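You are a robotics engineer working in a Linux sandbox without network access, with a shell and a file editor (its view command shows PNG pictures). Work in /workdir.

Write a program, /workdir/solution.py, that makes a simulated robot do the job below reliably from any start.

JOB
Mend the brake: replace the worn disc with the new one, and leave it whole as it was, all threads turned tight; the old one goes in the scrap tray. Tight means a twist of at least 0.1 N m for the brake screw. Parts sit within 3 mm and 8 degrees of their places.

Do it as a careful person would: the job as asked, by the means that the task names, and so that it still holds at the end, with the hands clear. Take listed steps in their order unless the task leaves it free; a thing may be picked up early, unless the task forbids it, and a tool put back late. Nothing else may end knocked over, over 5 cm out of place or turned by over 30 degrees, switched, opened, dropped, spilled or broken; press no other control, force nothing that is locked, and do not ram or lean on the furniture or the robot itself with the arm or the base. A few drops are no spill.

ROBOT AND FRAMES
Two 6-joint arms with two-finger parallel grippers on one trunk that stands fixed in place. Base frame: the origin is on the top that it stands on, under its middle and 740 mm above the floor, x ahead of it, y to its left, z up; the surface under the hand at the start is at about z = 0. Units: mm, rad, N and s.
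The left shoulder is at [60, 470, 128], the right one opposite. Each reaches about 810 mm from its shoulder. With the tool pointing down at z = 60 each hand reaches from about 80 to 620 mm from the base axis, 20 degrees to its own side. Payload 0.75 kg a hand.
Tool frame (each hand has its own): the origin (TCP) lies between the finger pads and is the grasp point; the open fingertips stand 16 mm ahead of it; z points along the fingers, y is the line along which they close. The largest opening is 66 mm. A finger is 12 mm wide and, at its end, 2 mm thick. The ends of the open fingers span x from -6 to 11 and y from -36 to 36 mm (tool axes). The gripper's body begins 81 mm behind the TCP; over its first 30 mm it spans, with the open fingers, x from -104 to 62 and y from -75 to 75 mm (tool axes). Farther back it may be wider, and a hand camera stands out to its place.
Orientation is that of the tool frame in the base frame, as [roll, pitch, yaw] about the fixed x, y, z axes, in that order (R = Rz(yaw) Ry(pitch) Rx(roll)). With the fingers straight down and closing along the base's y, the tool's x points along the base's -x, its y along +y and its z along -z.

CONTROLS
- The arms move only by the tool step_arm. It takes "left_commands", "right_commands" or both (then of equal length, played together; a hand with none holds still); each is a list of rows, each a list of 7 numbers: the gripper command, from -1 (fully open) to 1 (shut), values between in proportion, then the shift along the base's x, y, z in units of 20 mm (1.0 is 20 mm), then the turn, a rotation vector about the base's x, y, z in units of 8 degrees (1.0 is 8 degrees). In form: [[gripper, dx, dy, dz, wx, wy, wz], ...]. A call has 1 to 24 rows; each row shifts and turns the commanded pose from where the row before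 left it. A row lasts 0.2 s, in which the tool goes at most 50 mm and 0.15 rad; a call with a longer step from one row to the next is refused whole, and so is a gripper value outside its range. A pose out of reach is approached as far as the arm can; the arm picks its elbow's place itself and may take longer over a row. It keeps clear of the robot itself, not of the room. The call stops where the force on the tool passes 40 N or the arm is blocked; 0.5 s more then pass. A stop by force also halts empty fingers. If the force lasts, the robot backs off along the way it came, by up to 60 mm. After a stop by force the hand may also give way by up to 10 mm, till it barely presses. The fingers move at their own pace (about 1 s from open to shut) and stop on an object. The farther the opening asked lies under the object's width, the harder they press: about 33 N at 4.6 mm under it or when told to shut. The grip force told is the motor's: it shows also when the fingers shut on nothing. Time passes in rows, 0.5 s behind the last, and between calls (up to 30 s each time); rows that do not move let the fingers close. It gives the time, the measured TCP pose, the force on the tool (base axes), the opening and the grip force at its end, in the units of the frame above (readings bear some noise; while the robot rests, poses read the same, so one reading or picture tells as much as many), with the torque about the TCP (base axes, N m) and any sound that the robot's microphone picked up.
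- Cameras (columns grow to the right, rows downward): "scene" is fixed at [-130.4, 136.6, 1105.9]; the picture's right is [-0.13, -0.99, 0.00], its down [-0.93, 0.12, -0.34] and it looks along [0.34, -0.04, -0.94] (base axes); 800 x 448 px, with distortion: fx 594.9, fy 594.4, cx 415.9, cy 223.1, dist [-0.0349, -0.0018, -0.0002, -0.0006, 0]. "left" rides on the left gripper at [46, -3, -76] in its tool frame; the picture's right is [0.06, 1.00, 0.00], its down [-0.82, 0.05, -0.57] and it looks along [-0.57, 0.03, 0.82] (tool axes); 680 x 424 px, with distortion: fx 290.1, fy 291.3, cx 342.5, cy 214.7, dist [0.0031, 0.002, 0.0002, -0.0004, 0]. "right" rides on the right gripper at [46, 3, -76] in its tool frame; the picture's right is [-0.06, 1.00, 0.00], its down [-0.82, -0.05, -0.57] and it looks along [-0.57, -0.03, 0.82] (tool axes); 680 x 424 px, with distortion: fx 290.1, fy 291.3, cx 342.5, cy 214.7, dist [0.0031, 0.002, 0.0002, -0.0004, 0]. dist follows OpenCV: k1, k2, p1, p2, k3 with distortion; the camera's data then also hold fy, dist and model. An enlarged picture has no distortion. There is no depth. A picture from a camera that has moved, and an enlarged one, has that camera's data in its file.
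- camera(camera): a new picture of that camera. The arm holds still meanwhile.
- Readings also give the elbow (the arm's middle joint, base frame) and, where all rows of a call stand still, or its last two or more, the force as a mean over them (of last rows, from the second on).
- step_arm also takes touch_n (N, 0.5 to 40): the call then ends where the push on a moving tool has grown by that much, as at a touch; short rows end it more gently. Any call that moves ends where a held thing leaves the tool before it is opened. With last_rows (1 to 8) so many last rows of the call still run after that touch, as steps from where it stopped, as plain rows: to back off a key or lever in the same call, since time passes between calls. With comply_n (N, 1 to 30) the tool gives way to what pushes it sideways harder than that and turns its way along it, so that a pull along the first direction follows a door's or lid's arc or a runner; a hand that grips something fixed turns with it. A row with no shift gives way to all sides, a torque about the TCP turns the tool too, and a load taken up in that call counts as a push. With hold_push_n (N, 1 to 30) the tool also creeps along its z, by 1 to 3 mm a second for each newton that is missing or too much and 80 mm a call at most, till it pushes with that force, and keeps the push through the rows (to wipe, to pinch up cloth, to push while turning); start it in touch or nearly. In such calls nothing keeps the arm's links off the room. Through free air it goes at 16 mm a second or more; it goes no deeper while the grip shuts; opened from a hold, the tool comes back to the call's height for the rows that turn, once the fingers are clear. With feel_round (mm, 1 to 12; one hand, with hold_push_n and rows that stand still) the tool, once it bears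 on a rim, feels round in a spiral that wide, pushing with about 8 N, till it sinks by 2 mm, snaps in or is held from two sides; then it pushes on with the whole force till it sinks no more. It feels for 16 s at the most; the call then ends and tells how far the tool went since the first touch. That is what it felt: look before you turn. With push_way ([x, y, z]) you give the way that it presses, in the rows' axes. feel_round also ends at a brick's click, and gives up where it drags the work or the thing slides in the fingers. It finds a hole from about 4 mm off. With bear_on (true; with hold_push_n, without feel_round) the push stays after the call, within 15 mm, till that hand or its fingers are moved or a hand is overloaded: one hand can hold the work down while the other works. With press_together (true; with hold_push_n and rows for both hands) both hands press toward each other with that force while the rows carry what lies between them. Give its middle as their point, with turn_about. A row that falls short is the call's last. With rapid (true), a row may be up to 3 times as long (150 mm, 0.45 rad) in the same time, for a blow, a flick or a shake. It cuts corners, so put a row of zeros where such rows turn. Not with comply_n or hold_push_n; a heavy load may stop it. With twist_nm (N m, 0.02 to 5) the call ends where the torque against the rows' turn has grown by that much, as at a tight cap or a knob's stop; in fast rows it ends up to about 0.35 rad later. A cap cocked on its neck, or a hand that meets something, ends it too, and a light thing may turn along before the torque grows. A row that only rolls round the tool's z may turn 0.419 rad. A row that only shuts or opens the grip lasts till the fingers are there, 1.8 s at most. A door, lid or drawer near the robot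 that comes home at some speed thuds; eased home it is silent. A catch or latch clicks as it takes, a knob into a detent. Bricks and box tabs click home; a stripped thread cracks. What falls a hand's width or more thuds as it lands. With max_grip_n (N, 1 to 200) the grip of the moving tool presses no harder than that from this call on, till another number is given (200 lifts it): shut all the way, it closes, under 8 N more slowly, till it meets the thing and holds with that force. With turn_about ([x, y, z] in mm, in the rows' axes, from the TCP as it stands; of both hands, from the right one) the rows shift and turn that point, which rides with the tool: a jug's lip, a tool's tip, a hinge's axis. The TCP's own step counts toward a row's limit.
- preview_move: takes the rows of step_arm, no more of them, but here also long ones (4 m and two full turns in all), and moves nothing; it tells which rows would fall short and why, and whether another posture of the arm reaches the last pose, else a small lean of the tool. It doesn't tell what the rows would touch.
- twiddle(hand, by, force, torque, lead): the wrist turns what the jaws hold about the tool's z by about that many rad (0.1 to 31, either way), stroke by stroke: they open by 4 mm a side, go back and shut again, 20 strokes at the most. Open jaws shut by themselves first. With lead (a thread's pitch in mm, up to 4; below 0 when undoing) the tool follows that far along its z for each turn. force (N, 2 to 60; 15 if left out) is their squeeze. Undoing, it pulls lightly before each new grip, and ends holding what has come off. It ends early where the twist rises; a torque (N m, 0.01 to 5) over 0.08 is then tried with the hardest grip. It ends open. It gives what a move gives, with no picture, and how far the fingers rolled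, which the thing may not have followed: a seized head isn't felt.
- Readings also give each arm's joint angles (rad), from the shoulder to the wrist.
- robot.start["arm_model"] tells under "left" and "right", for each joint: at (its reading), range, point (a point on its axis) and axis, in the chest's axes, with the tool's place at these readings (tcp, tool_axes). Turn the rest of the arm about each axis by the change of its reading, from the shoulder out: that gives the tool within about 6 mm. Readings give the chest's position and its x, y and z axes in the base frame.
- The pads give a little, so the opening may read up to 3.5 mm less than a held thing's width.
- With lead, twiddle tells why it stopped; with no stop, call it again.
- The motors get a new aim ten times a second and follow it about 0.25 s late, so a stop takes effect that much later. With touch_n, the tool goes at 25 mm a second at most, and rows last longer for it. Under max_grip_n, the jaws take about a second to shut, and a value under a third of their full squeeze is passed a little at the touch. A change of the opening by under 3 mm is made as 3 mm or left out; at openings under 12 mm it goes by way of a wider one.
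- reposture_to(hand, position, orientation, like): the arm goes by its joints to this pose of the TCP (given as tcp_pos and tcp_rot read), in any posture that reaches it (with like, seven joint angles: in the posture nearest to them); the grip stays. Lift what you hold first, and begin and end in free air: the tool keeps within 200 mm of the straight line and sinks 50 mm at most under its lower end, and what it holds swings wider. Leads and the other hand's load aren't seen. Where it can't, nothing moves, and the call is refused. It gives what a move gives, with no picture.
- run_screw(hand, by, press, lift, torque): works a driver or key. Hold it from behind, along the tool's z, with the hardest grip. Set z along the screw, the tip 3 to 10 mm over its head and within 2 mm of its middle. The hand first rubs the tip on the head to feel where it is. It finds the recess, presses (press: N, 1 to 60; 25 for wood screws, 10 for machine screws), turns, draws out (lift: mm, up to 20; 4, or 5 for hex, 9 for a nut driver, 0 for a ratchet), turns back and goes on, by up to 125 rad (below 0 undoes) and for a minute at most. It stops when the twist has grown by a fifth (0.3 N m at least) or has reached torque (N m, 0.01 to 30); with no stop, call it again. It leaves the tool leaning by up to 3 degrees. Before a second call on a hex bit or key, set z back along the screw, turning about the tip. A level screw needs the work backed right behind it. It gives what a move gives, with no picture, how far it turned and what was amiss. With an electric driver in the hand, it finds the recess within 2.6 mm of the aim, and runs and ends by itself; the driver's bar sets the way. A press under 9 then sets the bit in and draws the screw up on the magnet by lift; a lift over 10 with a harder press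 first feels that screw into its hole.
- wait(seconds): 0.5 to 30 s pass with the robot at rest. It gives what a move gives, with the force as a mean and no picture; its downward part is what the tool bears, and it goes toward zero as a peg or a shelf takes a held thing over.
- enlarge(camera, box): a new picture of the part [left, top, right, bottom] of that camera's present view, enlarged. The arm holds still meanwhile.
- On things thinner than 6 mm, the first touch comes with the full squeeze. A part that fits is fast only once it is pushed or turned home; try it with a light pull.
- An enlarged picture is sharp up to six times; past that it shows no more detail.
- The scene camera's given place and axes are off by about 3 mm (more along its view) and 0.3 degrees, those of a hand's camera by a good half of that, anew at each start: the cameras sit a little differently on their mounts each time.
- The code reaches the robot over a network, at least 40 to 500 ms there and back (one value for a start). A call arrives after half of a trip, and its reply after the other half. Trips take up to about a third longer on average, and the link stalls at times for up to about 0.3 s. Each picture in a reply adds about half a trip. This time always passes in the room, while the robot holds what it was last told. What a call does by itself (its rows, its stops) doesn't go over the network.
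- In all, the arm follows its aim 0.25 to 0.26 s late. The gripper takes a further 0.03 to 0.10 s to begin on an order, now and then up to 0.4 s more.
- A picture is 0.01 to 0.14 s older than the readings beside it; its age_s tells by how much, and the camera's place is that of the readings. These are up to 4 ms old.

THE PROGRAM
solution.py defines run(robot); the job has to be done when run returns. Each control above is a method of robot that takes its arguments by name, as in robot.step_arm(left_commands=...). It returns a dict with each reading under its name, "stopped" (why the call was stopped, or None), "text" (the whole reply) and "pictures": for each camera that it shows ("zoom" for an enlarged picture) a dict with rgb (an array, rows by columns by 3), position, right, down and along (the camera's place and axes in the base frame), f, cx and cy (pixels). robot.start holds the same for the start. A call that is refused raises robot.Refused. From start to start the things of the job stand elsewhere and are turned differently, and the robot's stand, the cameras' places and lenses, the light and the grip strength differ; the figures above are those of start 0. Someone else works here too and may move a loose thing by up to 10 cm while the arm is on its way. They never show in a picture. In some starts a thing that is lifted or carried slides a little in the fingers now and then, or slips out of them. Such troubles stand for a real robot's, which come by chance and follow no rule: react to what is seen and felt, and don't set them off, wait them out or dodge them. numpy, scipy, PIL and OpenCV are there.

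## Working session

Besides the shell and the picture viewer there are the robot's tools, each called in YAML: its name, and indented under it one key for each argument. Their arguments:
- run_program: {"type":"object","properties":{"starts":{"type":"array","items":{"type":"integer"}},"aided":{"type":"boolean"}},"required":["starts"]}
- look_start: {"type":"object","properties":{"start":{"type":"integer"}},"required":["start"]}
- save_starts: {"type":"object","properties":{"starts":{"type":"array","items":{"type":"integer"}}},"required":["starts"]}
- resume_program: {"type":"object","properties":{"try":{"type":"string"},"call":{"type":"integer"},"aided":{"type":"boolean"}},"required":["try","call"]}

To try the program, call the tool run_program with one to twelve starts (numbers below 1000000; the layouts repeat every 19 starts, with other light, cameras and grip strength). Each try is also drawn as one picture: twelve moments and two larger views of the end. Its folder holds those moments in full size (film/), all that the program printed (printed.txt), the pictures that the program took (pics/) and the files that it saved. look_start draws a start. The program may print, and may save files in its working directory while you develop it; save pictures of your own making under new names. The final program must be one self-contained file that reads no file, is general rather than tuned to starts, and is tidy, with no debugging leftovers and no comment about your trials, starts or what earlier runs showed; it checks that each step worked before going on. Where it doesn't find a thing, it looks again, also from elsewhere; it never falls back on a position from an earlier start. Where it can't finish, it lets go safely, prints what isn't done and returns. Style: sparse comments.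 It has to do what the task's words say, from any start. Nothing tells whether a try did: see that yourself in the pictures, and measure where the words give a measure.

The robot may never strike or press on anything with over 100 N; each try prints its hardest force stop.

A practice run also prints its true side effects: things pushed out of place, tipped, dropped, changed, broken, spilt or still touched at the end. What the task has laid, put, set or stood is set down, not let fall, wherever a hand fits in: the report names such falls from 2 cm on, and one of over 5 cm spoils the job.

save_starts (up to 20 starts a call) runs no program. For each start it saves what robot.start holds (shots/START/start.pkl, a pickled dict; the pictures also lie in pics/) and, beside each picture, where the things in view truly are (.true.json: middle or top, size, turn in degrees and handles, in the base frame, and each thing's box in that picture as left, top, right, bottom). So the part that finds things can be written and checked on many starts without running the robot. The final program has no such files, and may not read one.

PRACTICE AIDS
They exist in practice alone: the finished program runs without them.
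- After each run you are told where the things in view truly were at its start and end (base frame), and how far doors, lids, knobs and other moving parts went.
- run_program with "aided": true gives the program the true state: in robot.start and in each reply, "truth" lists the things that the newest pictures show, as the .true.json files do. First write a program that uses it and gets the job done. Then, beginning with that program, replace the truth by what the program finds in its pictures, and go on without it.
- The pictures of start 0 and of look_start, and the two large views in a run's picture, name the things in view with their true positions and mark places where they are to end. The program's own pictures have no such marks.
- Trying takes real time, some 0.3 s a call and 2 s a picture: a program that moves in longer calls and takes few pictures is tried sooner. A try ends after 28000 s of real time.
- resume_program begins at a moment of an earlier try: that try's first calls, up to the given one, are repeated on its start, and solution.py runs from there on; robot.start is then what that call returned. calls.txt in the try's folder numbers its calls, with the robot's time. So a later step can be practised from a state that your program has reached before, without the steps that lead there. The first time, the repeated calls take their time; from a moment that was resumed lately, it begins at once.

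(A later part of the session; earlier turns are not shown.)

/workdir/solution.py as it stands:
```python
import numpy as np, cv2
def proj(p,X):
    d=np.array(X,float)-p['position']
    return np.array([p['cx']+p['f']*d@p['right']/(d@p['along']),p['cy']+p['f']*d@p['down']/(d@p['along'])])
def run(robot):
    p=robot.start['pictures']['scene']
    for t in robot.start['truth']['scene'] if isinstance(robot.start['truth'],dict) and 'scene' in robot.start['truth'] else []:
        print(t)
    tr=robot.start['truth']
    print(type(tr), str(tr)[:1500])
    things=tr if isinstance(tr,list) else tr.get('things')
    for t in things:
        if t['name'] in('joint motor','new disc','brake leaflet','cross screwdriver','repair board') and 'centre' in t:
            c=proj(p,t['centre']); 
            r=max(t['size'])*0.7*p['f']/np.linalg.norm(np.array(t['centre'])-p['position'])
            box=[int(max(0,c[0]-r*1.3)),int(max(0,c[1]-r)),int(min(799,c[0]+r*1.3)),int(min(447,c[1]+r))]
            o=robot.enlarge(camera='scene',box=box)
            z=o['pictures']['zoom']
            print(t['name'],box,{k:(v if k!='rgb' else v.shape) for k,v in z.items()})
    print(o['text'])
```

View /workdir/pics/v.png

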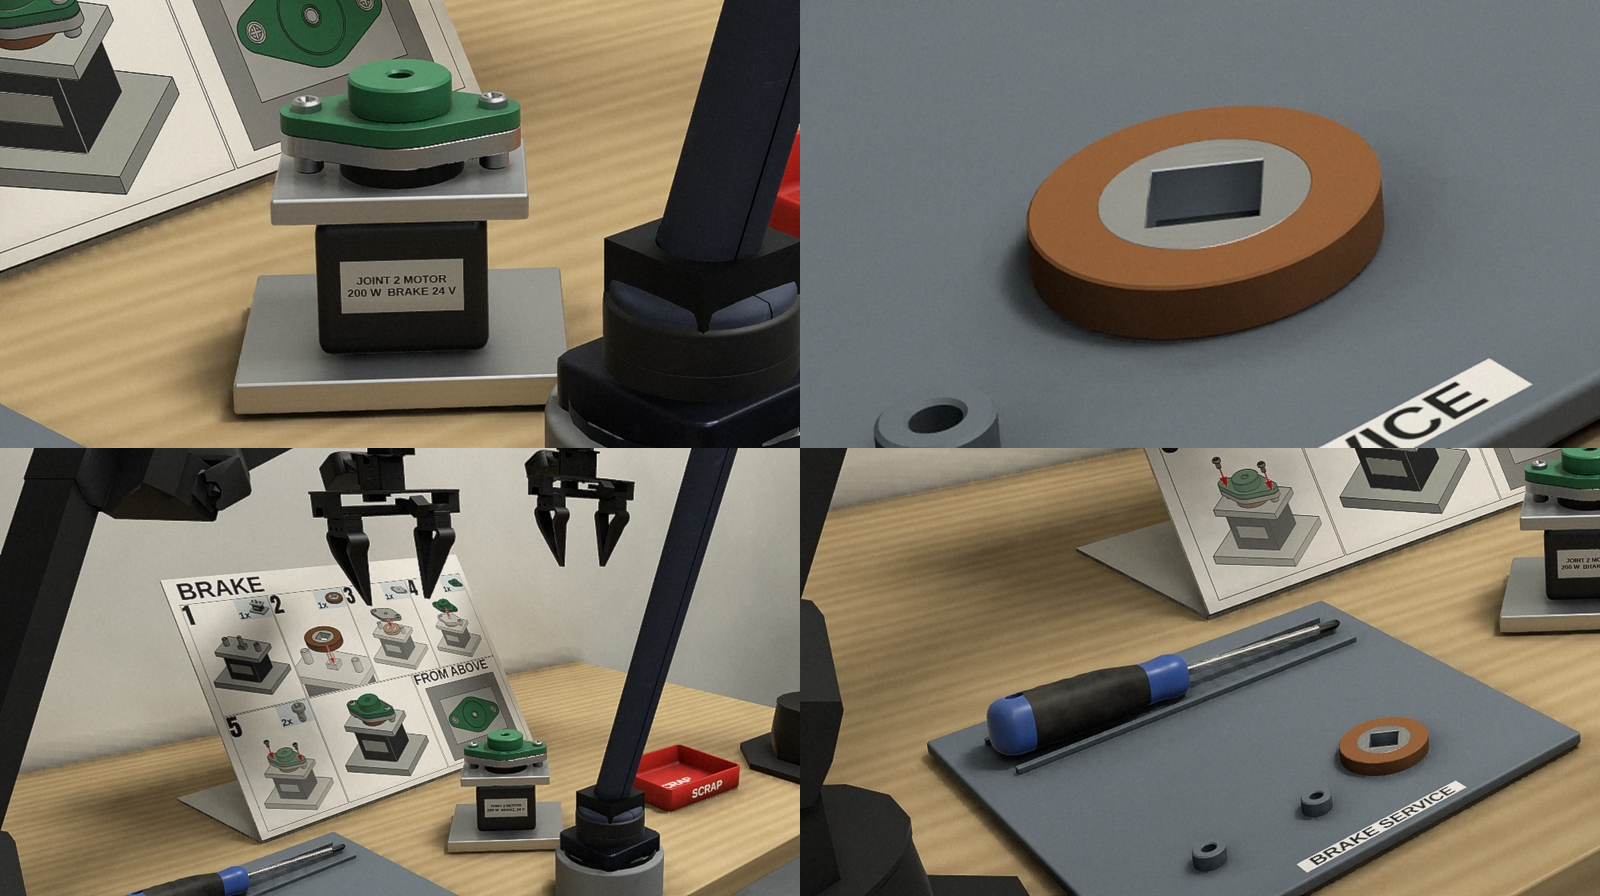

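```bash
mkdir -p /workdir/dev; cd /workdir; cat > dev/x_lib.py <<'EOF'
import numpy as np, cv2, pickle
from scipy.spatial.transform import Rotation as Rot
np.set_printoptions(precision=2,suppress=True,linewidth=160)
def proj(p,X):
    d=np.array(X,float)-p['position']
    return np.array([p['cx']+p['f']*d@p['right']/(d@p['along']),p['cy']+p['f']*d@p['down']/(d@p['along'])])
def down(yaw,tilt=0):
    # tool x points along heading yaw (deg)
    return Rot.from_euler('z',yaw,degrees=True).as_matrix()@np.diag([1.,-1,-1])@Rot.from_euler('y',tilt,degrees=True).as_matrix()
LOG=[]
class Arm:
    def __init__(s,robot,h):
        s.r=robot;s.h=h;s.o=robot.start;s.g=-1
        s.cp,s.cR=s.pose()
    def pose(s):
        return np.array(s.o[s.h+'_tcp_pos']),Rot.from_euler('xyz',s.o[s.h+'_tcp_rot']).as_matrix()
    def show(s,tag=''):
        p,R=s.pose();o=s.o;h=s.h
        print(tag,'t',o['clock'],'p',p,'err',p-s.cp,np.degrees(Rot.from_matrix(R@s.cR.T).as_rotvec()),'F',o[h+'_ft_force'],'T',o[h+'_torque'],'w',o[h+'_grip_width'],o[h+'_grasp_force'],'q',o[h+'_joint angles'],o['stopped'])
    def rows(s,rows,**k):
        s.o=s.r.step_arm(**{s.h+'_commands':[list(map(float,r)) for r in rows]},**k)
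        return s.o
    def go(s,p=None,R=None,g=None,v=30,w=0.12,hold=0,**k):
        p=s.cp if p is None else np.array(p,float);R=s.cR if R is None else R
        if g is not None:s.g=g
        d=p-s.cp;rv=Rot.from_matrix(R@s.cR.T).as_rotvec()
        n=int(max(1,np.ceil(np.linalg.norm(d)/v),np.ceil(np.linalg.norm(rv)/w)))
        rows=[[s.g,*(d/n/20),*(np.degrees(rv)/n/8)]]*n+[[s.g,0,0,0,0,0,0]]*hold
        for i in range(0,len(rows),24):
            s.rows(rows[i:i+24],**k)
            if s.o['stopped']:break
        s.cp,s.cR=p,R
        return s.o
def thing(robot,n,o=None):
    return [t for t in (o or robot.start)['truth'] if t['name']==n and 'centre' in t]
EOF
cat > dev/x1.py <<'EOF'
def run(robot):
    a=Arm(robot,'right')
    m=np.array(thing(robot,'joint motor')[0]['centre'])
    a.show('start')
    a.go(hold=2);a.show('zero');print(a.o['text']);print(a.o.keys(),a.o['pictures'].keys())
    a.go(hold=2);a.show('zero')
    a.go([m[0],m[1]-40,220],down(-100));a.show('over')
    a.go(hold=2);a.show('zero')
    o=robot.camera(camera='right');print(o['text']);print(o['truth'])
    a.go([m[0],m[1],160],down(-100));a.show('over')
    o=robot.camera(camera='right')
    c=proj(o['pictures']['right'],[m[0],m[1],100])
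    robot.enlarge(camera='right',box=[int(c[0]-130),int(max(0,c[1]-80)),int(c[0]+130),int(c[1]+80)])
    for i in range(8):
        a.go(a.cp+[1,0,0]);a.show('+x')
    for i in range(8):
        a.go(a.cp-[1,0,0]);a.show('-x')
    for i in range(8):
        a.go(a.cp+[0,0,1]);a.show('+z')
    for i in range(8):
        a.go(a.cp-[0,0,1]);a.show('-z')
    a.go([m[0],m[1]+50,190],down(-100,-35));a.show('over')
    o=robot.camera(camera='right')
    c=proj(o['pictures']['right'],[m[0],m[1],100])
    robot.enlarge(camera='right',box=[int(c[0]-130),int(max(0,c[1]-80)),int(c[0]+130),int(c[1]+80)])
    p=robot.start['pictures']['scene']
    robot.enlarge(camera='scene',box=[115,140,260,230])
    robot.enlarge(camera='scene',box=[230,140,370,230])
EOF
cat dev/x_lib.py dev/x1.py > solution.py
```

```text
(no output)
```

run_program:
  starts: [9]
  aided: true

```text
start 9: the program crashed; ended at 9 s after 8 calls; force stops 1, the hardest at 40 N; side effects: none; picture: runs/004_start9/film.png
truly, at the start (base frame, mm): joint motor middle [171.0, -14.0, 52.0], turned -129.0 degrees; new disc middle [82.0, 196.0, 13.0], turned 149.0 degrees; pressure plate middle [171.0, -14.0, 88.0], turned -129.0 degrees; green magnet housing middle [171.0, -14.0, 102.0], turned -129.0 degrees; brake screw middle [192.0, 13.0, 96.0], turned -129.0 degrees; brake screw middle [149.0, -40.0, 96.0], turned -129.0 degrees; worn disc middle [171.0, -14.0, 80.0], turned -129.0 degrees; scrap tray top [132.0, -247.0, 4.0], turned -94.0 degrees; brake leaflet middle [446.0, -2.0, 133.0], turned -82.0 degrees; scrap tray middle [132.0, -247.0, 15.0], turned -94.0 degrees; cross screwdriver middle [224.0, 246.0, 24.0], turned -85.0 degrees; repair board middle [145.0, 239.0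, 9.0], turned -85.0 degrees
truly, at the end (base frame, mm): joint motor middle [171.0, -14.0, 52.0], turned -129.0 degrees; new disc middle [82.0, 196.0, 13.0], turned 149.0 degrees; pressure plate middle [171.0, -14.0, 88.0], turned -129.0 degrees; green magnet housing middle [171.0, -14.0, 102.0], turned -129.0 degrees; brake screw middle [192.0, 13.0, 96.0], turned -129.0 degrees; brake screw middle [149.0, -40.0, 96.0], turned -129.0 degrees; worn disc middle [171.0, -14.0, 80.0], turned -129.0 degrees; scrap tray top [132.0, -247.0, 4.0], turned -94.0 degrees; brake leaflet middle [446.0, -2.0, 133.0], turned -82.0 degrees; scrap tray middle [132.0, -247.0, 15.0], turned -94.0 degrees; cross screwdriver middle [224.0, 246.0, 24.0], turned -85.0 degrees; repair board middle [145.0, 239.0, 9.0], turned -85.0 degrees
yaw': -129.0, 'tilt': 0, 'foot_top_z': [0.0, 104.0]}, {'name': 'new disc', 'centre': [82.0, 196.0, 13.0], 'size': [46.0, 46.0, 8.0], 'yaw': 149.0, 'tilt': 0, 'foot_top_z': [9.0, 17.0]}, {'name': 'pressure plate', 'centre': [171.0, -14.0, 88.0], 'size': [88.0, 50.0, 8.0], 'yaw': -129.0, 'tilt': 0, 'foot_top_z': [84.0, 92.0]}, {'name': 'green magnet housing', 'centre': [171.0, -14.0, 102.0], 'size': [88.0, 50.0, 20.0], 'yaw': -129.0, 'tilt': 0, 'foot_top_z': [92.0, 112.0]}, {'name': 'brake screw', 'centre': [192.0, 13.0, 96.0], 'size': [11.0, 11.0, 15.0], 'yaw': -129.0, 'tilt': 0, 'foot_top_z': [88.0, 103.0]}, {'name': 'brake screw', 'centre': [149.0, -40.0, 96.0], 'size': [11.0, 11.0, 15.0], 'yaw': -129.0, 'tilt': 0, 'foot_top_z': [88.0, 103.0]}, {'name': 'worn disc', 'centre': [171.0, -14.0, 80.0], 'size': [46.0, 46.0, 8.0], 'yaw': -129.0, 'tilt': 0, 'foot_top_z': [76.0, 84.0]}, {'name': 'scrap tray', 'top': [132.0, -247.0, 4.0], 'size': [120.0, 100.0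], 'yaw': -94.0}, {'name': 'brake leaflet', 'centre': [446.0, -2.0, 133.0], 'size': [420.0, 193.0, 265.0], 'yaw': -82.0, 'tilt': 0, 'foot_top_z': [0.0, 265.0]}, {'name': 'scrap tray', 'centre': [132.0, -247.0, 15.0], 'size': [130.0, 110.0, 30.0], 'yaw': -94.0, 'tilt': 0, 'foot_top_z': [0.0, 30.0]}, {'name': 'cross screwdriver', 'centre': [224.0, 246.0, 24.0], 'size': [204.0, 34.0, 31.0], 'yaw': -85.0, 'tilt': 0, 'foot_top_z': [9.0, 40.0], 'handles': [[219.0, 302.0, 24.0]]}, {'name': 'repair board', 'centre': [145.0, 239.0, 9.0], 'size': [240.0, 260.0, 17.0], 'yaw': -85.0, 'tilt': 0, 'foot_top_z': [0.0, 17.0]}]
over t 8.8 p [265.1 -78.8 192. ] err [ 94.1 -64.8  32. ] [  2.38  -1.96 -25.09] F [1.7, -0.5, -0.1] T [-0.09, 0.09, -0.05] w 65.9 0.1 q [1.098, 0.251, 0.0, 1.36, -0.023, 1.484, 0.141] None
Traceback (most recent call last):
  File "solution.py", line 48, in run
    robot.enlarge(camera='right',box=[int(c[0]-130),int(max(0,c[1]-80)),int(c[0]+130),int(c[1]+80)])
    ~~~~~~~~~~~~~^^^^^^^^^^^^^^^^^^^^^^^^^^^^^^^^^^^^^^^^^^^^^^^^^^^^^^^^^^^^^^^^^^^^^^^^^^^^^^^^^^^
Refused: 683 is not a number from 0 to 680
```

```bash
cd /workdir; grep -v "^\[{'name" runs/004_start9/printed.txt | cut -c1-400 | head -60; ls runs/004_start9/pics
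```

```text
start t 0.0 p [ 323.3 -265.8  273.9] err [0. 0. 0.] [0. 0. 0.] F [-0.3, -0.3, 0.6] T [0.05, 0.02, -0.01] w 65.9 0.0 q [0.66, -0.065, 0.0, 1.494, 0.0, 1.731, 0.656] None
zero t 1.3 p [ 323.1 -266.   273.9] err [-0.2 -0.2  0. ] [0. 0. 0.] F [-0.3, -0.9, -1.0] T [0.03, -0.1, -0.01] w 65.9 0.0 q [0.66, -0.065, 0.0, 1.494, 0.0, 1.733, 0.656] None
clock: 1.3
left_tcp_pos: [285.0, 46.4, 261.9]
left_tcp_rot: [3.124, -0.009, 3.135]
left_ft_force: [2.0, -4.9, 3.0]
left_mean force: [2.34, -4.22, 3.34]
left_torque: [0.09, 0.05, 0.01]
left_grip_width: 65.9
left_grasp_force: 0.1
left_joint angles: [1.082, 0.527, 0.0, 0.689, 0.0, 1.946, 1.075]
left_elbow: [155.0, 291.0, 357.9]
right_tcp_pos: [323.1, -266.0, 273.9]
right_tcp_rot: [-3.129, -0.014, -3.14]
right_ft_force: [-0.3, -0.9, -1.0]
right_mean force: [-0.32, -0.22, -0.66]
right_torque: [0.03, -0.1, -0.01]
right_grip_width: 65.9
right_grasp_force: 0.0
right_joint angles: [0.66, -0.065, 0.0, 1.494, 0.0, 1.733, 0.656]
right_elbow: [92.0, -446.1, 431.1]
right joints allow a turn about the tool's z of: [2.269, -3.665]
chest position: [-0.1, -0.1, 128.1]
chest axes: [[1.0, 0.0, 0.0], [0.0, 1.0, 0.0], [0.0, 0.0, 1.0]]
dict_keys(['stopped', 'text', 'clock', 'left_tcp_pos', 'left_tcp_rot', 'left_ft_force', 'left_mean force', 'left_torque', 'left_grip_width', 'left_grasp_force', 'left_joint angles', 'left_elbow', 'right_tcp_pos', 'right_tcp_rot', 'right_ft_force', 'right_mean force', 'right_torque', 'right_grip_width', 'right_grasp_force', 'right_joint angles', 'right_elbow', "right joints allow a turn about the t
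zero t 2.6 p [ 323.1 -266.   273.9] err [-0.2 -0.2  0. ] [0. 0. 0.] F [-0.5, -0.1, -0.9] T [0.0, -0.1, -0.05] w 65.9 0.0 q [0.66, -0.065, 0.0, 1.494, 0.0, 1.733, 0.656] None
over t 5.8 p [ 252.9 -108.3  239. ] err [ 81.9 -54.3  19. ] [  0.63  -1.08 -22.1 ] F [3.2, 5.4, 2.5] T [-0.03, 0.0, 0.05] w 65.9 0.1 q [1.087, 0.164, 0.0, 1.326, -0.016, 1.635, 0.077] stopped in row 12 (right hand): the force on the tool passed its limit at 40 N (the readings are from after the stop) (hand on the other arm); the commanded pose is now the measured one
zero t 7.1 p [ 252.4 -109.1  237.3] err [ 81.4 -55.1  17.3] [  0.47  -1.02 -22.5 ] F [3.4, 5.9, 2.2] T [0.0, 0.01, 0.06] w 65.9 0.0 q [1.089, 0.162, 0.0, 1.333, -0.016, 1.634, 0.082] None
taken
over t 8.8 p [265.1 -78.8 192. ] err [ 94.1 -64.8  32. ] [  2.38  -1.96 -25.09] F [1.7, -0.5, -0.1] T [-0.09, 0.09, -0.05] w 65.9 0.1 q [1.098, 0.251, 0.0, 1.36, -0.023, 1.484, 0.141] None
Traceback (most recent call last):
  File "solution.py", line 48, in run
    robot.enlarge(camera='right',box=[int(c[0]-130),int(max(0,c[1]-80)),int(c[0]+130),int(c[1]+80)])
    ~~~~~~~~~~~~~^^^^^^^^^^^^^^^^^^^^^^^^^^^^^^^^^^^^^^^^^^^^^^^^^^^^^^^^^^^^^^^^^^^^^^^^^^^^^^^^^^^
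Refused: 683 is not a number from 0 to 680
000_left.json
000_left.png
000_right.json
000_right.png
000_scene.json
000_scene.png
006_right.json
006_right.png
008_right.json
008_right.png
```

View /workdir/runs/004_start9/film.png

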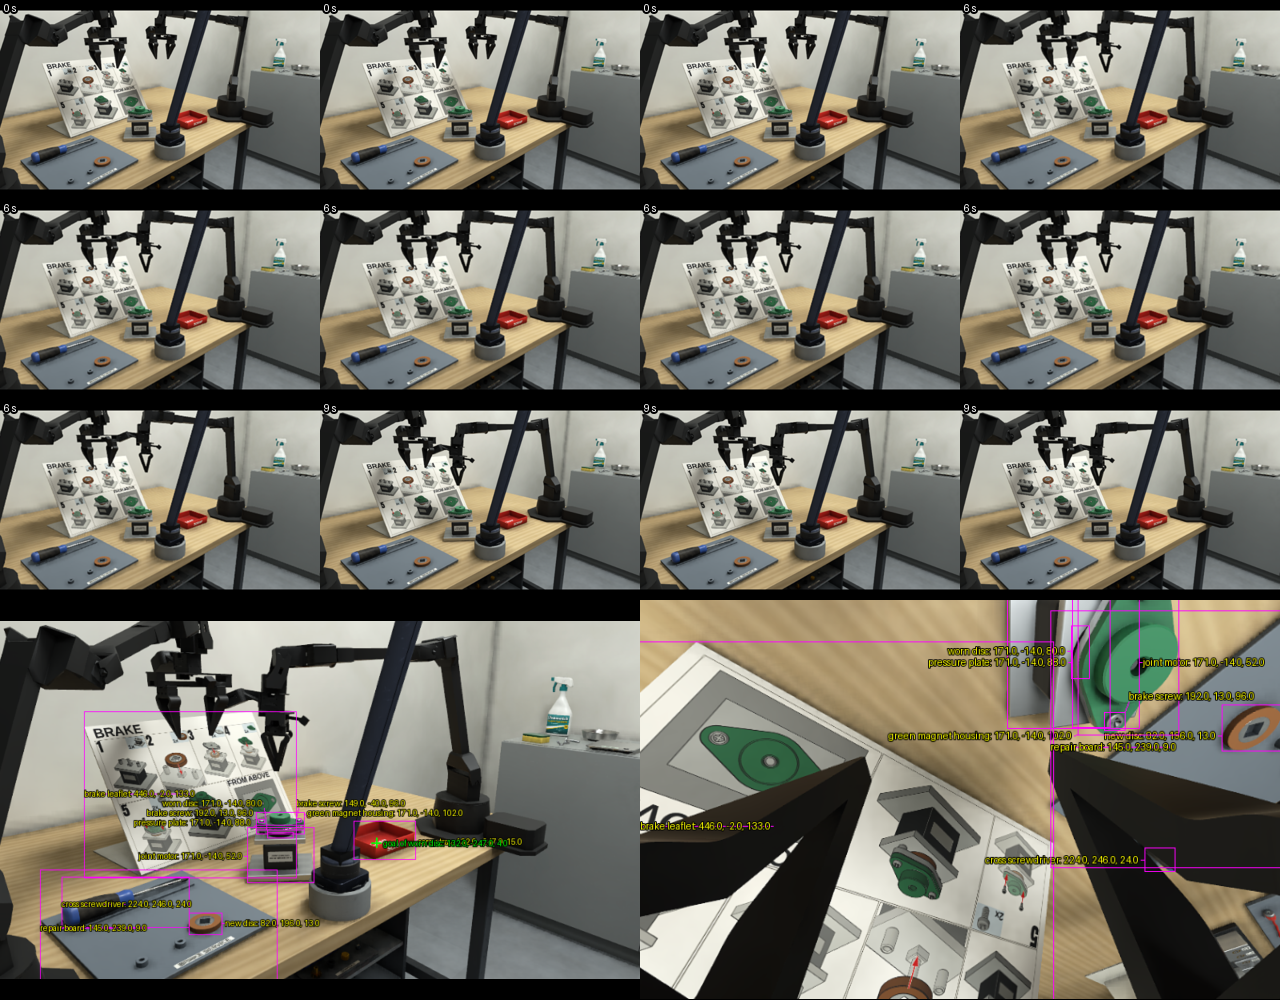

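```bash
cd /workdir; cat >> dev/x_lib.py <<'EOF'
def zoom(robot,h,pic,X,r):
    c=proj(pic,X);H,W=pic['rgb'].shape[:2]
    rw=r*W/H
    x0=int(np.clip(c[0]-rw,0,W-2*rw));y0=int(np.clip(c[1]-r,0,H-2*r))
    return robot.enlarge(camera=h,box=[x0,y0,int(x0+2*rw),int(y0+2*r)])
def park(robot):
    A={}
    for h,sg in(('left',1),('right',-1)):
        a=A[h]=Arm(robot,h)
        a.go([a.cp[0]-40,a.cp[1],330]);a.go([280,sg*450,330])
    return A
EOF
cat > dev/x1.py <<'EOF'
def run(robot):
    a=park(robot)['right']
    m=np.array(thing(robot,'joint motor')[0]['centre'])
    a.go([m[0],m[1]-40,220],down(-100));a.show('over')
    a.go(hold=2);a.show('zero')
    o=robot.camera(camera='right')
    a.go([m[0],m[1],160],down(-100));a.show('over')
    o=robot.camera(camera='right')
    zoom(robot,'right',o['pictures']['right'],[m[0],m[1],100],70)
    for i in range(8):
        a.go(a.cp+[1,0,0]);a.show('+x')
    for i in range(8):
        a.go(a.cp-[1,0,0]);a.show('-x')
    for i in range(8):
        a.go(a.cp+[0,0,1]);a.show('+z')
    for i in range(8):
        a.go(a.cp-[0,0,1]);a.show('-z')
    for i in range(8):
        a.go(a.cp+[0,1,0]);a.show('+y')
    for i in range(8):
        a.go(a.cp-[0,1,0]);a.show('-y')
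    a.go([m[0],m[1]-40,150],down(-129));a.show('over')
    o=robot.camera(camera='right')
    zoom(robot,'right',o['pictures']['right'],[m[0],m[1],100],70)
    a.go([m[0],m[1],140],down(-39));a.show('over')
    o=robot.camera(camera='right')
    zoom(robot,'right',o['pictures']['right'],[m[0],m[1],100],70)
    a.go([m[0],m[1]-150,250],down(-100));a.show('over')
    robot.enlarge(camera='scene',box=[115,140,260,230])
    robot.enlarge(camera='scene',box=[230,140,370,230])
EOF
cat dev/x_lib.py dev/x1.py > solution.py
cat > dev/mont.py <<'EOF'
import sys,glob
from PIL import Image,ImageDraw
fs=[]
for a in sys.argv[2:]: fs+=sorted(glob.glob(a))
n=int(sys.argv[1]); w=1500//n if n>1 else 1200; 
ims=[Image.open(f).convert('RGB') for f in fs]
h=int(w*424/680)
im=Image.new('RGB',(w*n,h*((len(fs)+n-1)//n)))
for i,(f,x) in enumerate(zip(fs,ims)):
    s=min(w/x.width,h/x.height)
    x=x.resize((int(x.width*s),int(x.height*s)),Image.LANCZOS);ImageDraw.Draw(x).text((3,3),f.split('/')[-1],fill=(255,255,0))
    im.paste(x,((i%n)*w,(i//n)*h))
im.save('/workdir/pics/v.png')
EOF
```

```text
(no output)
```

run_program:
  starts: [9]
  aided: true

```text
start 9: the program ran to its end; ended at 70 s after 67 calls; force stops 0; side effects: none; picture: runs/005_start9/film.png
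truly, at the start (base frame, mm): joint motor middle [171.0, -14.0, 52.0], turned -129.0 degrees; new disc middle [82.0, 196.0, 13.0], turned 149.0 degrees; pressure plate middle [171.0, -14.0, 88.0], turned -129.0 degrees; green magnet housing middle [171.0, -14.0, 102.0], turned -129.0 degrees; brake screw middle [192.0, 13.0, 96.0], turned -129.0 degrees; brake screw middle [149.0, -40.0, 96.0], turned -129.0 degrees; worn disc middle [171.0, -14.0, 80.0], turned -129.0 degrees; scrap tray top [132.0, -247.0, 4.0], turned -94.0 degrees; brake leaflet middle [446.0, -2.0, 133.0], turned -82.0 degrees; scrap tray middle [132.0, -247.0, 15.0], turned -94.0 degrees; cross screwdriver middle [224.0, 246.0, 24.0], turned -85.0 degrees; repair board middle [145.0, 239.0, 9.0], turned -85.0 degrees
truly, at the end (base frame, mm): joint motor middle [171.0, -14.0, 52.0], turned -129.0 degrees; new disc middle [82.0, 196.0, 13.0], turned 149.0 degrees; pressure plate middle [171.0, -14.0, 88.0], turned -129.0 degrees; green magnet housing middle [171.0, -14.0, 102.0], turned -129.0 degrees; brake screw middle [192.0, 13.0, 96.0], turned -129.0 degrees; brake screw middle [149.0, -40.0, 96.0], turned -129.0 degrees; worn disc middle [171.0, -14.0, 80.0], turned -129.0 degrees; scrap tray top [132.0, -247.0, 4.0], turned -94.0 degrees; scrap tray middle [132.0, -247.0, 15.0], turned -94.0 degrees; cross screwdriver middle [224.0, 246.0, 24.0], turned -85.0 degrees; brake leaflet middle [446.0, -2.0, 133.0], turned -82.0 degrees; repair board middle [145.0, 239.0, 9.0], turned -85.0 degrees; red hose plug middle [147.0, 692.0, 16.0], turned 0.0 degrees; green hose plug middle [106.0, 692.0, 16.0], turned 0.0 degrees
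 1.  -4.5 -1.8] [-0.41  0.98  0.01] F [-0.3, -8.1, -1.5] T [0.09, -0.02, 0.06] w 65.9 0.1 q [1.325, 0.41, 0.0, 1.234, 0.014, 1.51, -0.073] None
+y t 51.9 p [172.3 -10.9 158. ] err [ 1.3 -3.9 -2. ] [-0.41  0.98  0.01] F [-2.0, -7.8, -2.2] T [0.08, -0.01, 0.07] w 65.9 0.1 q [1.325, 0.415, 0.0, 1.223, 0.014, 1.513, -0.072] None
+y t 52.9 p [172.2 -10.6 157.3] err [ 1.2 -4.6 -2.7] [-0.52  1.   -0.1 ] F [-2.9, -8.1, -2.7] T [0.02, 0.0, 0.08] w 65.9 0.1 q [1.325, 0.419, 0.0, 1.222, 0.014, 1.513, -0.072] None
-y t 53.8 p [172.2 -10.5 157.4] err [ 1.2 -3.5 -2.6] [-0.41  0.98 -0.1 ] F [0.1, -1.4, -0.3] T [-0.08, 0.02, 0.07] w 65.9 0.1 q [1.325, 0.419, 0.0, 1.222, 0.014, 1.513, -0.072] None
-y t 54.7 p [172.1 -10.5 157.4] err [ 1.1 -2.5 -2.6] [-0.41  0.98 -0.1 ] F [0.4, -0.7, 0.0] T [-0.08, 0.05, 0.04] w 65.9 0.0 q [1.326, 0.419, 0.0, 1.222, 0.014, 1.513, -0.072] None
-y t 55.6 p [172.2 -10.2 157. ] err [ 1.2 -1.2 -3. ] [-0.3   0.96 -0.1 ] F [2.0, 3.9, 1.6] T [-0.05, 0.03, 0.05] w 65.9 0.1 q [1.326, 0.419, 0.0, 1.223, 0.014, 1.511, -0.072] None
-y t 56.5 p [171.8 -10.6 154.6] err [ 0.8 -0.6 -5.4] [-0.52  1.   -0.1 ] F [1.4, 5.4, 2.4] T [-0.05, 0.03, 0.03] w 65.9 0.1 q [1.326, 0.419, 0.0, 1.23, 0.014, 1.508, -0.072] None
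-y t 57.5 p [171.5 -11.5 154.1] err [ 0.5 -0.5 -5.9] [-0.75  1.04 -0.1 ] F [2.7, 6.4, 1.5] T [-0.01, 0.02, 0.03] w 65.9 0.1 q [1.326, 0.419, 0.0, 1.234, 0.014, 1.508, -0.072] None
-y t 58.4 p [171.4 -12.2 152.1] err [ 0.4 -0.2 -7.9] [-0.92  1.07 -0.1 ] F [2.0, 7.8, 1.3] T [-0.04, 0.0, 0.0] w 65.9 0.0 q [1.326, 0.419, 0.0, 1.239, 0.014, 1.504, -0.072] None
-y t 59.3 p [171.3 -12.3 152. ] err [ 0.3  0.7 -8. ] [-0.92  1.07 -0.1 ] F [2.8, 8.1, 0.6] T [0.0, 0.04, -0.02] w 65.9 0.0 q [1.326, 0.417, 0.0, 1.241, 0.014, 1.504, -0.072] None
-y t 60.2 p [171.  -13.6 150.4] err [ 0.   0.4 -9.6] [-1.09  1.1  -0.11] F [2.0, 9.0, 1.4] T [-0.05, 0.01, -0.02] w 65.9 0.0 q [1.326, 0.415, 0.0, 1.248, 0.014, 1.501, -0.072] None
over t 62.0 p [167.9 -53.3 143.7] err [-3.1  0.7 -6.3] [-0.56  0.4   0.71] F [0.9, 7.6, 0.7] T [-0.06, 0.06, 0.06] w 65.9 0.1 q [1.314, 0.274, 0.0, 1.489, 0.005, 1.391, 0.41] None
over t 66.2 p [172.7 -18.1 138.5] err [ 1.7 -4.1 -1.5] [-1.46  1.35 -0.7 ] F [-1.7, -7.7, -1.2] T [0.05, -0.01, -0.07] w 65.9 0.0 q [1.319, 0.412, 0.0, 1.295, 0.016, 1.466, -1.133] None
over t 69.5 p [ 168.3 -162.   250.1] err [-2.7  2.   0.1] [-0.38  0.85  0.82] F [1.0, 3.3, 0.8] T [0.06, -0.03, 0.04] w 65.9 0.0 q [1.225, -0.101, 0.0, 1.614, 0.012, 1.639, -0.183] None
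```

```bash
cd /workdir; cut -c1-135 runs/005_start9/printed.txt | head -40; ls runs/005_start9/pics/*.png; python3 dev/mont.py 2 'runs/005_start9/pics/0[1-9]*.png' 'runs/005_start9/pics/00[1-9]*.png'
```

```text
over t 12.0 p [171.3 -58.8 219.3] err [ 0.3 -4.8 -0.7] [-0.35  0.97 -0.5 ] F [-1.8, -6.4, -2.7] T [-0.12, -0.02, -0.1] w 65.9 0.1 q [1.
zero t 13.4 p [171.5 -57.7 219. ] err [ 0.5 -3.7 -1. ] [-0.24  0.95 -0.5 ] F [-1.1, -6.1, -2.5] T [-0.06, -0.01, -0.1] w 65.9 0.0 q [1.
over t 15.0 p [171.6 -19.7 158.9] err [ 0.6 -5.7 -1.1] [-0.61  1.13 -0.1 ] F [-1.0, -7.0, -2.9] T [-0.1, 0.08, 0.09] w 65.9 0.1 q [1.32
+x t 16.7 p [171.7 -18.1 157.7] err [-0.3 -4.1 -2.3] [-0.52  1.   -0.1 ] F [-1.6, -8.2, -2.1] T [-0.06, 0.07, 0.01] w 65.9 0.0 q [1.321
+x t 17.6 p [171.7 -17.4 158.2] err [-1.3 -3.4 -1.8] [-0.52  1.   -0.1 ] F [-2.2, -7.0, -2.3] T [0.06, 0.04, -0.02] w 65.9 0.0 q [1.323
+x t 18.5 p [171.8 -17.3 158.3] err [-2.2 -3.3 -1.7] [-0.41  0.98 -0.1 ] F [-2.5, -7.3, -2.6] T [0.04, 0.02, -0.03] w 65.9 0.1 q [1.323
+x t 19.4 p [171.8 -17.1 158. ] err [-3.2 -3.1 -2. ] [-0.52  1.   -0.1 ] F [-2.0, -6.9, -0.5] T [-0.06, 0.03, -0.07] w 65.9 0.1 q [1.32
+x t 20.4 p [171.9 -16.7 157.8] err [-4.1 -2.7 -2.2] [-0.41  0.98 -0.04] F [-2.2, -7.2, -2.6] T [0.08, 0.07, -0.09] w 65.9 0.0 q [1.321
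+x t 21.3 p [172.2 -16.5 157.7] err [-4.8 -2.5 -2.3] [-0.52  1.    0.07] F [-2.2, -6.1, -1.7] T [-0.04, 0.1, -0.12] w 65.9 0.0 q [1.321
+x t 22.2 p [172.7 -16.6 157.6] err [-5.3 -2.6 -2.4] [-0.52  1.    0.07] F [-2.3, -5.6, -0.4] T [-0.09, 0.06, -0.09] w 65.9 0.1 q [1.32
+x t 23.1 p [174.8 -16.6 157.8] err [-4.2 -2.6 -2.2] [-0.47  0.99  0.07] F [-2.5, -7.9, -2.6] T [0.06, -0.01, -0.08] w 65.9 0.0 q [1.31
-x t 24.0 p [174.9 -16.5 157.8] err [-3.1 -2.5 -2.2] [-0.47  0.99  0.07] F [-1.5, -4.9, -0.6] T [-0.04, 0.05, -0.02] w 65.9 0.0 q [1.31
-x t 25.0 p [175.  -16.5 157.8] err [-2.  -2.5 -2.2] [-0.47  0.99  0.07] F [-1.3, -5.0, -1.4] T [0.04, 0.05, 0.0] w 65.9 0.0 q [1.316, 
-x t 25.9 p [175.  -16.4 157.9] err [-1.  -2.4 -2.1] [-0.47  0.99  0.07] F [-0.5, -3.8, -0.1] T [0.02, 0.03, 0.0] w 65.9 0.1 q [1.316, 
-x t 26.8 p [175.  -16.4 157.9] err [ 0.  -2.4 -2.1] [-0.47  0.99  0.07] F [-1.2, -3.9, -0.5] T [0.0, 0.02, 0.02] w 65.9 0.0 q [1.316, 
-x t 27.7 p [175.  -16.3 157.9] err [ 1.  -2.3 -2.1] [-0.47  0.99  0.01] F [-0.7, -2.2, 0.3] T [0.0, 0.03, 0.06] w 65.9 0.0 q [1.316, 0
-x t 28.6 p [174.6 -16.2 157.8] err [ 1.6 -2.2 -2.2] [-0.41  0.98 -0.1 ] F [0.6, -0.7, 1.3] T [-0.05, 0.08, 0.05] w 65.9 0.1 q [1.316, 
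-x t 29.6 p [174.4 -16.2 157.9] err [ 2.4 -2.2 -2.1] [-0.41  0.98 -0.1 ] F [0.8, -1.3, 1.4] T [-0.06, 0.04, 0.06] w 65.9 0.1 q [1.318, 
-x t 30.5 p [173.3 -15.7 157.9] err [ 2.3 -1.7 -2.1] [-0.35  0.97 -0.1 ] F [1.4, 3.3, 1.4] T [-0.05, 0.03, 0.08] w 65.9 0.0 q [1.319, 0
+z t 31.4 p [172.8 -16.  157.9] err [ 1.8 -2.  -3.1] [-0.52  1.   -0.1 ] F [0.2, -4.0, -1.0] T [0.06, 0.01, 0.07] w 65.9 0.1 q [1.321, 
+z t 32.4 p [172.5 -16.1 157.8] err [ 1.5 -2.1 -4.2] [-0.52  1.   -0.1 ] F [1.1, -1.2, -0.3] T [0.1, 0.03, 0.06] w 65.9 0.1 q [1.321, 0
+z t 33.3 p [171.9 -16.7 157.8] err [ 0.9 -2.7 -5.2] [-0.75  1.04 -0.1 ] F [-0.2, -4.0, -2.0] T [0.07, -0.01, 0.09] w 65.9 0.1 q [1.323
+z t 34.2 p [171.6 -17.2 158. ] err [ 0.6 -3.2 -6. ] [-0.92  1.07 -0.1 ] F [-0.9, -4.6, -1.8] T [0.04, 0.01, 0.02] w 65.9 0.0 q [1.323,
+z t 35.2 p [171.7 -17.1 159. ] err [ 0.7 -3.1 -6. ] [-0.92  1.07 -0.1 ] F [-1.0, -4.8, -2.3] T [0.05, -0.01, 0.01] w 65.9 0.0 q [1.323
+z t 36.1 p [171.6 -17.2 160.1] err [ 0.6 -3.2 -5.9] [-0.92  1.07 -0.1 ] F [-1.6, -3.9, -3.2] T [0.08, 0.03, 0.0] w 65.9 0.1 q [1.323, 
+z t 37.0 p [171.6 -17.1 160.3] err [ 0.6 -3.1 -6.7] [-0.92  1.07 -0.1 ] F [-0.7, -3.3, -2.8] T [0.08, 0.0, 0.03] w 65.9 0.0 q [1.323, 
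+z t 38.0 p [171.5 -17.1 161.1] err [ 0.5 -3.1 -6.9] [-1.03  1.09 -0.11] F [-2.2, -4.6, -2.8] T [0.04, 0.05, 0.03] w 65.9 0.1 q [1.323,
-z t 38.9 p [171.5 -16.9 161.2] err [ 0.5 -2.9 -5.8] [-0.92  1.07  0.01] F [0.5, -2.5, -1.1] T [-0.09, 0.04, 0.02] w 65.9 0.2 q [1.323,
-z t 39.8 p [171.6 -16.6 161.3] err [ 0.6 -2.6 -4.7] [-0.69  1.03  0.01] F [0.7, -2.0, -0.7] T [-0.07, 0.01, 0.05] w 65.9 0.1 q [1.323,
-z t 40.7 p [171.8 -15.7 161.4] err [ 0.8 -1.7 -3.6] [-0.52  1.    0.01] F [1.3, 1.7, 0.8] T [-0.06, 0.0, 0.06] w 65.9 0.1 q [1.323, 0.
-z t 41.6 p [171.8 -15.2 160.8] err [ 0.8 -1.2 -3.2] [-0.41  0.98  0.01] F [1.0, 4.4, 1.9] T [-0.03, 0.03, 0.05] w 65.9 0.0 q [1.323, 0
-z t 42.6 p [171.8 -14.8 160.4] err [ 0.8 -0.8 -2.6] [-0.24  0.95 -0.04] F [1.1, 3.7, 1.7] T [-0.06, 0.04, 0.02] w 65.9 0.1 q [1.323, 0
-z t 43.6 p [172.  -14.8 160.3] err [ 1.  -0.8 -1.7] [-0.24  0.95 -0.04] F [1.0, 4.0, 2.5] T [-0.03, -0.01, 0.04] w 65.9 0.1 q [1.323, 
-z t 44.5 p [171.9 -15.2 158.3] err [ 0.9 -1.2 -2.7] [-0.35  0.97 -0.04] F [1.8, 4.0, 1.5] T [-0.05, 0.03, 0.09] w 65.9 0.0 q [1.323, 0
-z t 45.4 p [171.9 -15.  158. ] err [ 0.9 -1.  -2. ] [-0.24  0.95 -0.04] F [1.5, 3.5, 1.0] T [-0.09, 0.06, 0.03] w 65.9 0.1 q [1.323, 0
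+y t 46.3 p [171.9 -14.9 157.9] err [ 0.9 -1.9 -2.1] [-0.24  0.95 -0.04] F [0.4, 3.7, 1.1] T [-0.09, 0.01, 0.04] w 65.9 0.1 q [1.323, 0
+y t 47.2 p [171.8 -14.9 157.8] err [ 0.8 -2.9 -2.2] [-0.24  0.95 -0.04] F [-1.1, -2.4, -0.9] T [0.07, 0.0, 0.05] w 65.9 0.1 q [1.325, 
+y t 48.2 p [171.5 -15.  156.9] err [ 0.5 -4.  -3.1] [-0.41  0.98  0.01] F [-1.9, -7.7, -2.9] T [0.06, 0.01, 0.08] w 65.9 0.0 q [1.325,
+y t 49.1 p [171.8 -13.5 157.2] err [ 0.8 -3.5 -2.8] [-0.41  0.98  0.01] F [-1.7, -7.9, -2.1] T [0.05, 0.0, 0.06] w 65.9 0.0 q [1.325, 
+y t 50.1 p [171.9 -12.8 157.8] err [ 0.9 -3.8 -2.2] [-0.41  0.98  0.01] F [-2.2, -7.5, -1.4] T [0.07, -0.02, 0.03] w 65.9 0.0 q [1.325
runs/005_start9/pics/000_left.png
runs/005_start9/pics/000_right.png
runs/005_start9/pics/000_scene.png
runs/005_start9/pics/009_right.png
runs/005_start9/pics/011_right.png
runs/005_start9/pics/012_zoom.png
runs/005_start9/pics/071_right.png
runs/005_start9/pics/072_zoom.png
runs/005_start9/pics/074_right.png
runs/005_start9/pics/075_zoom.png
runs/005_start9/pics/078_zoom.png
runs/005_start9/pics/079_zoom.png
```

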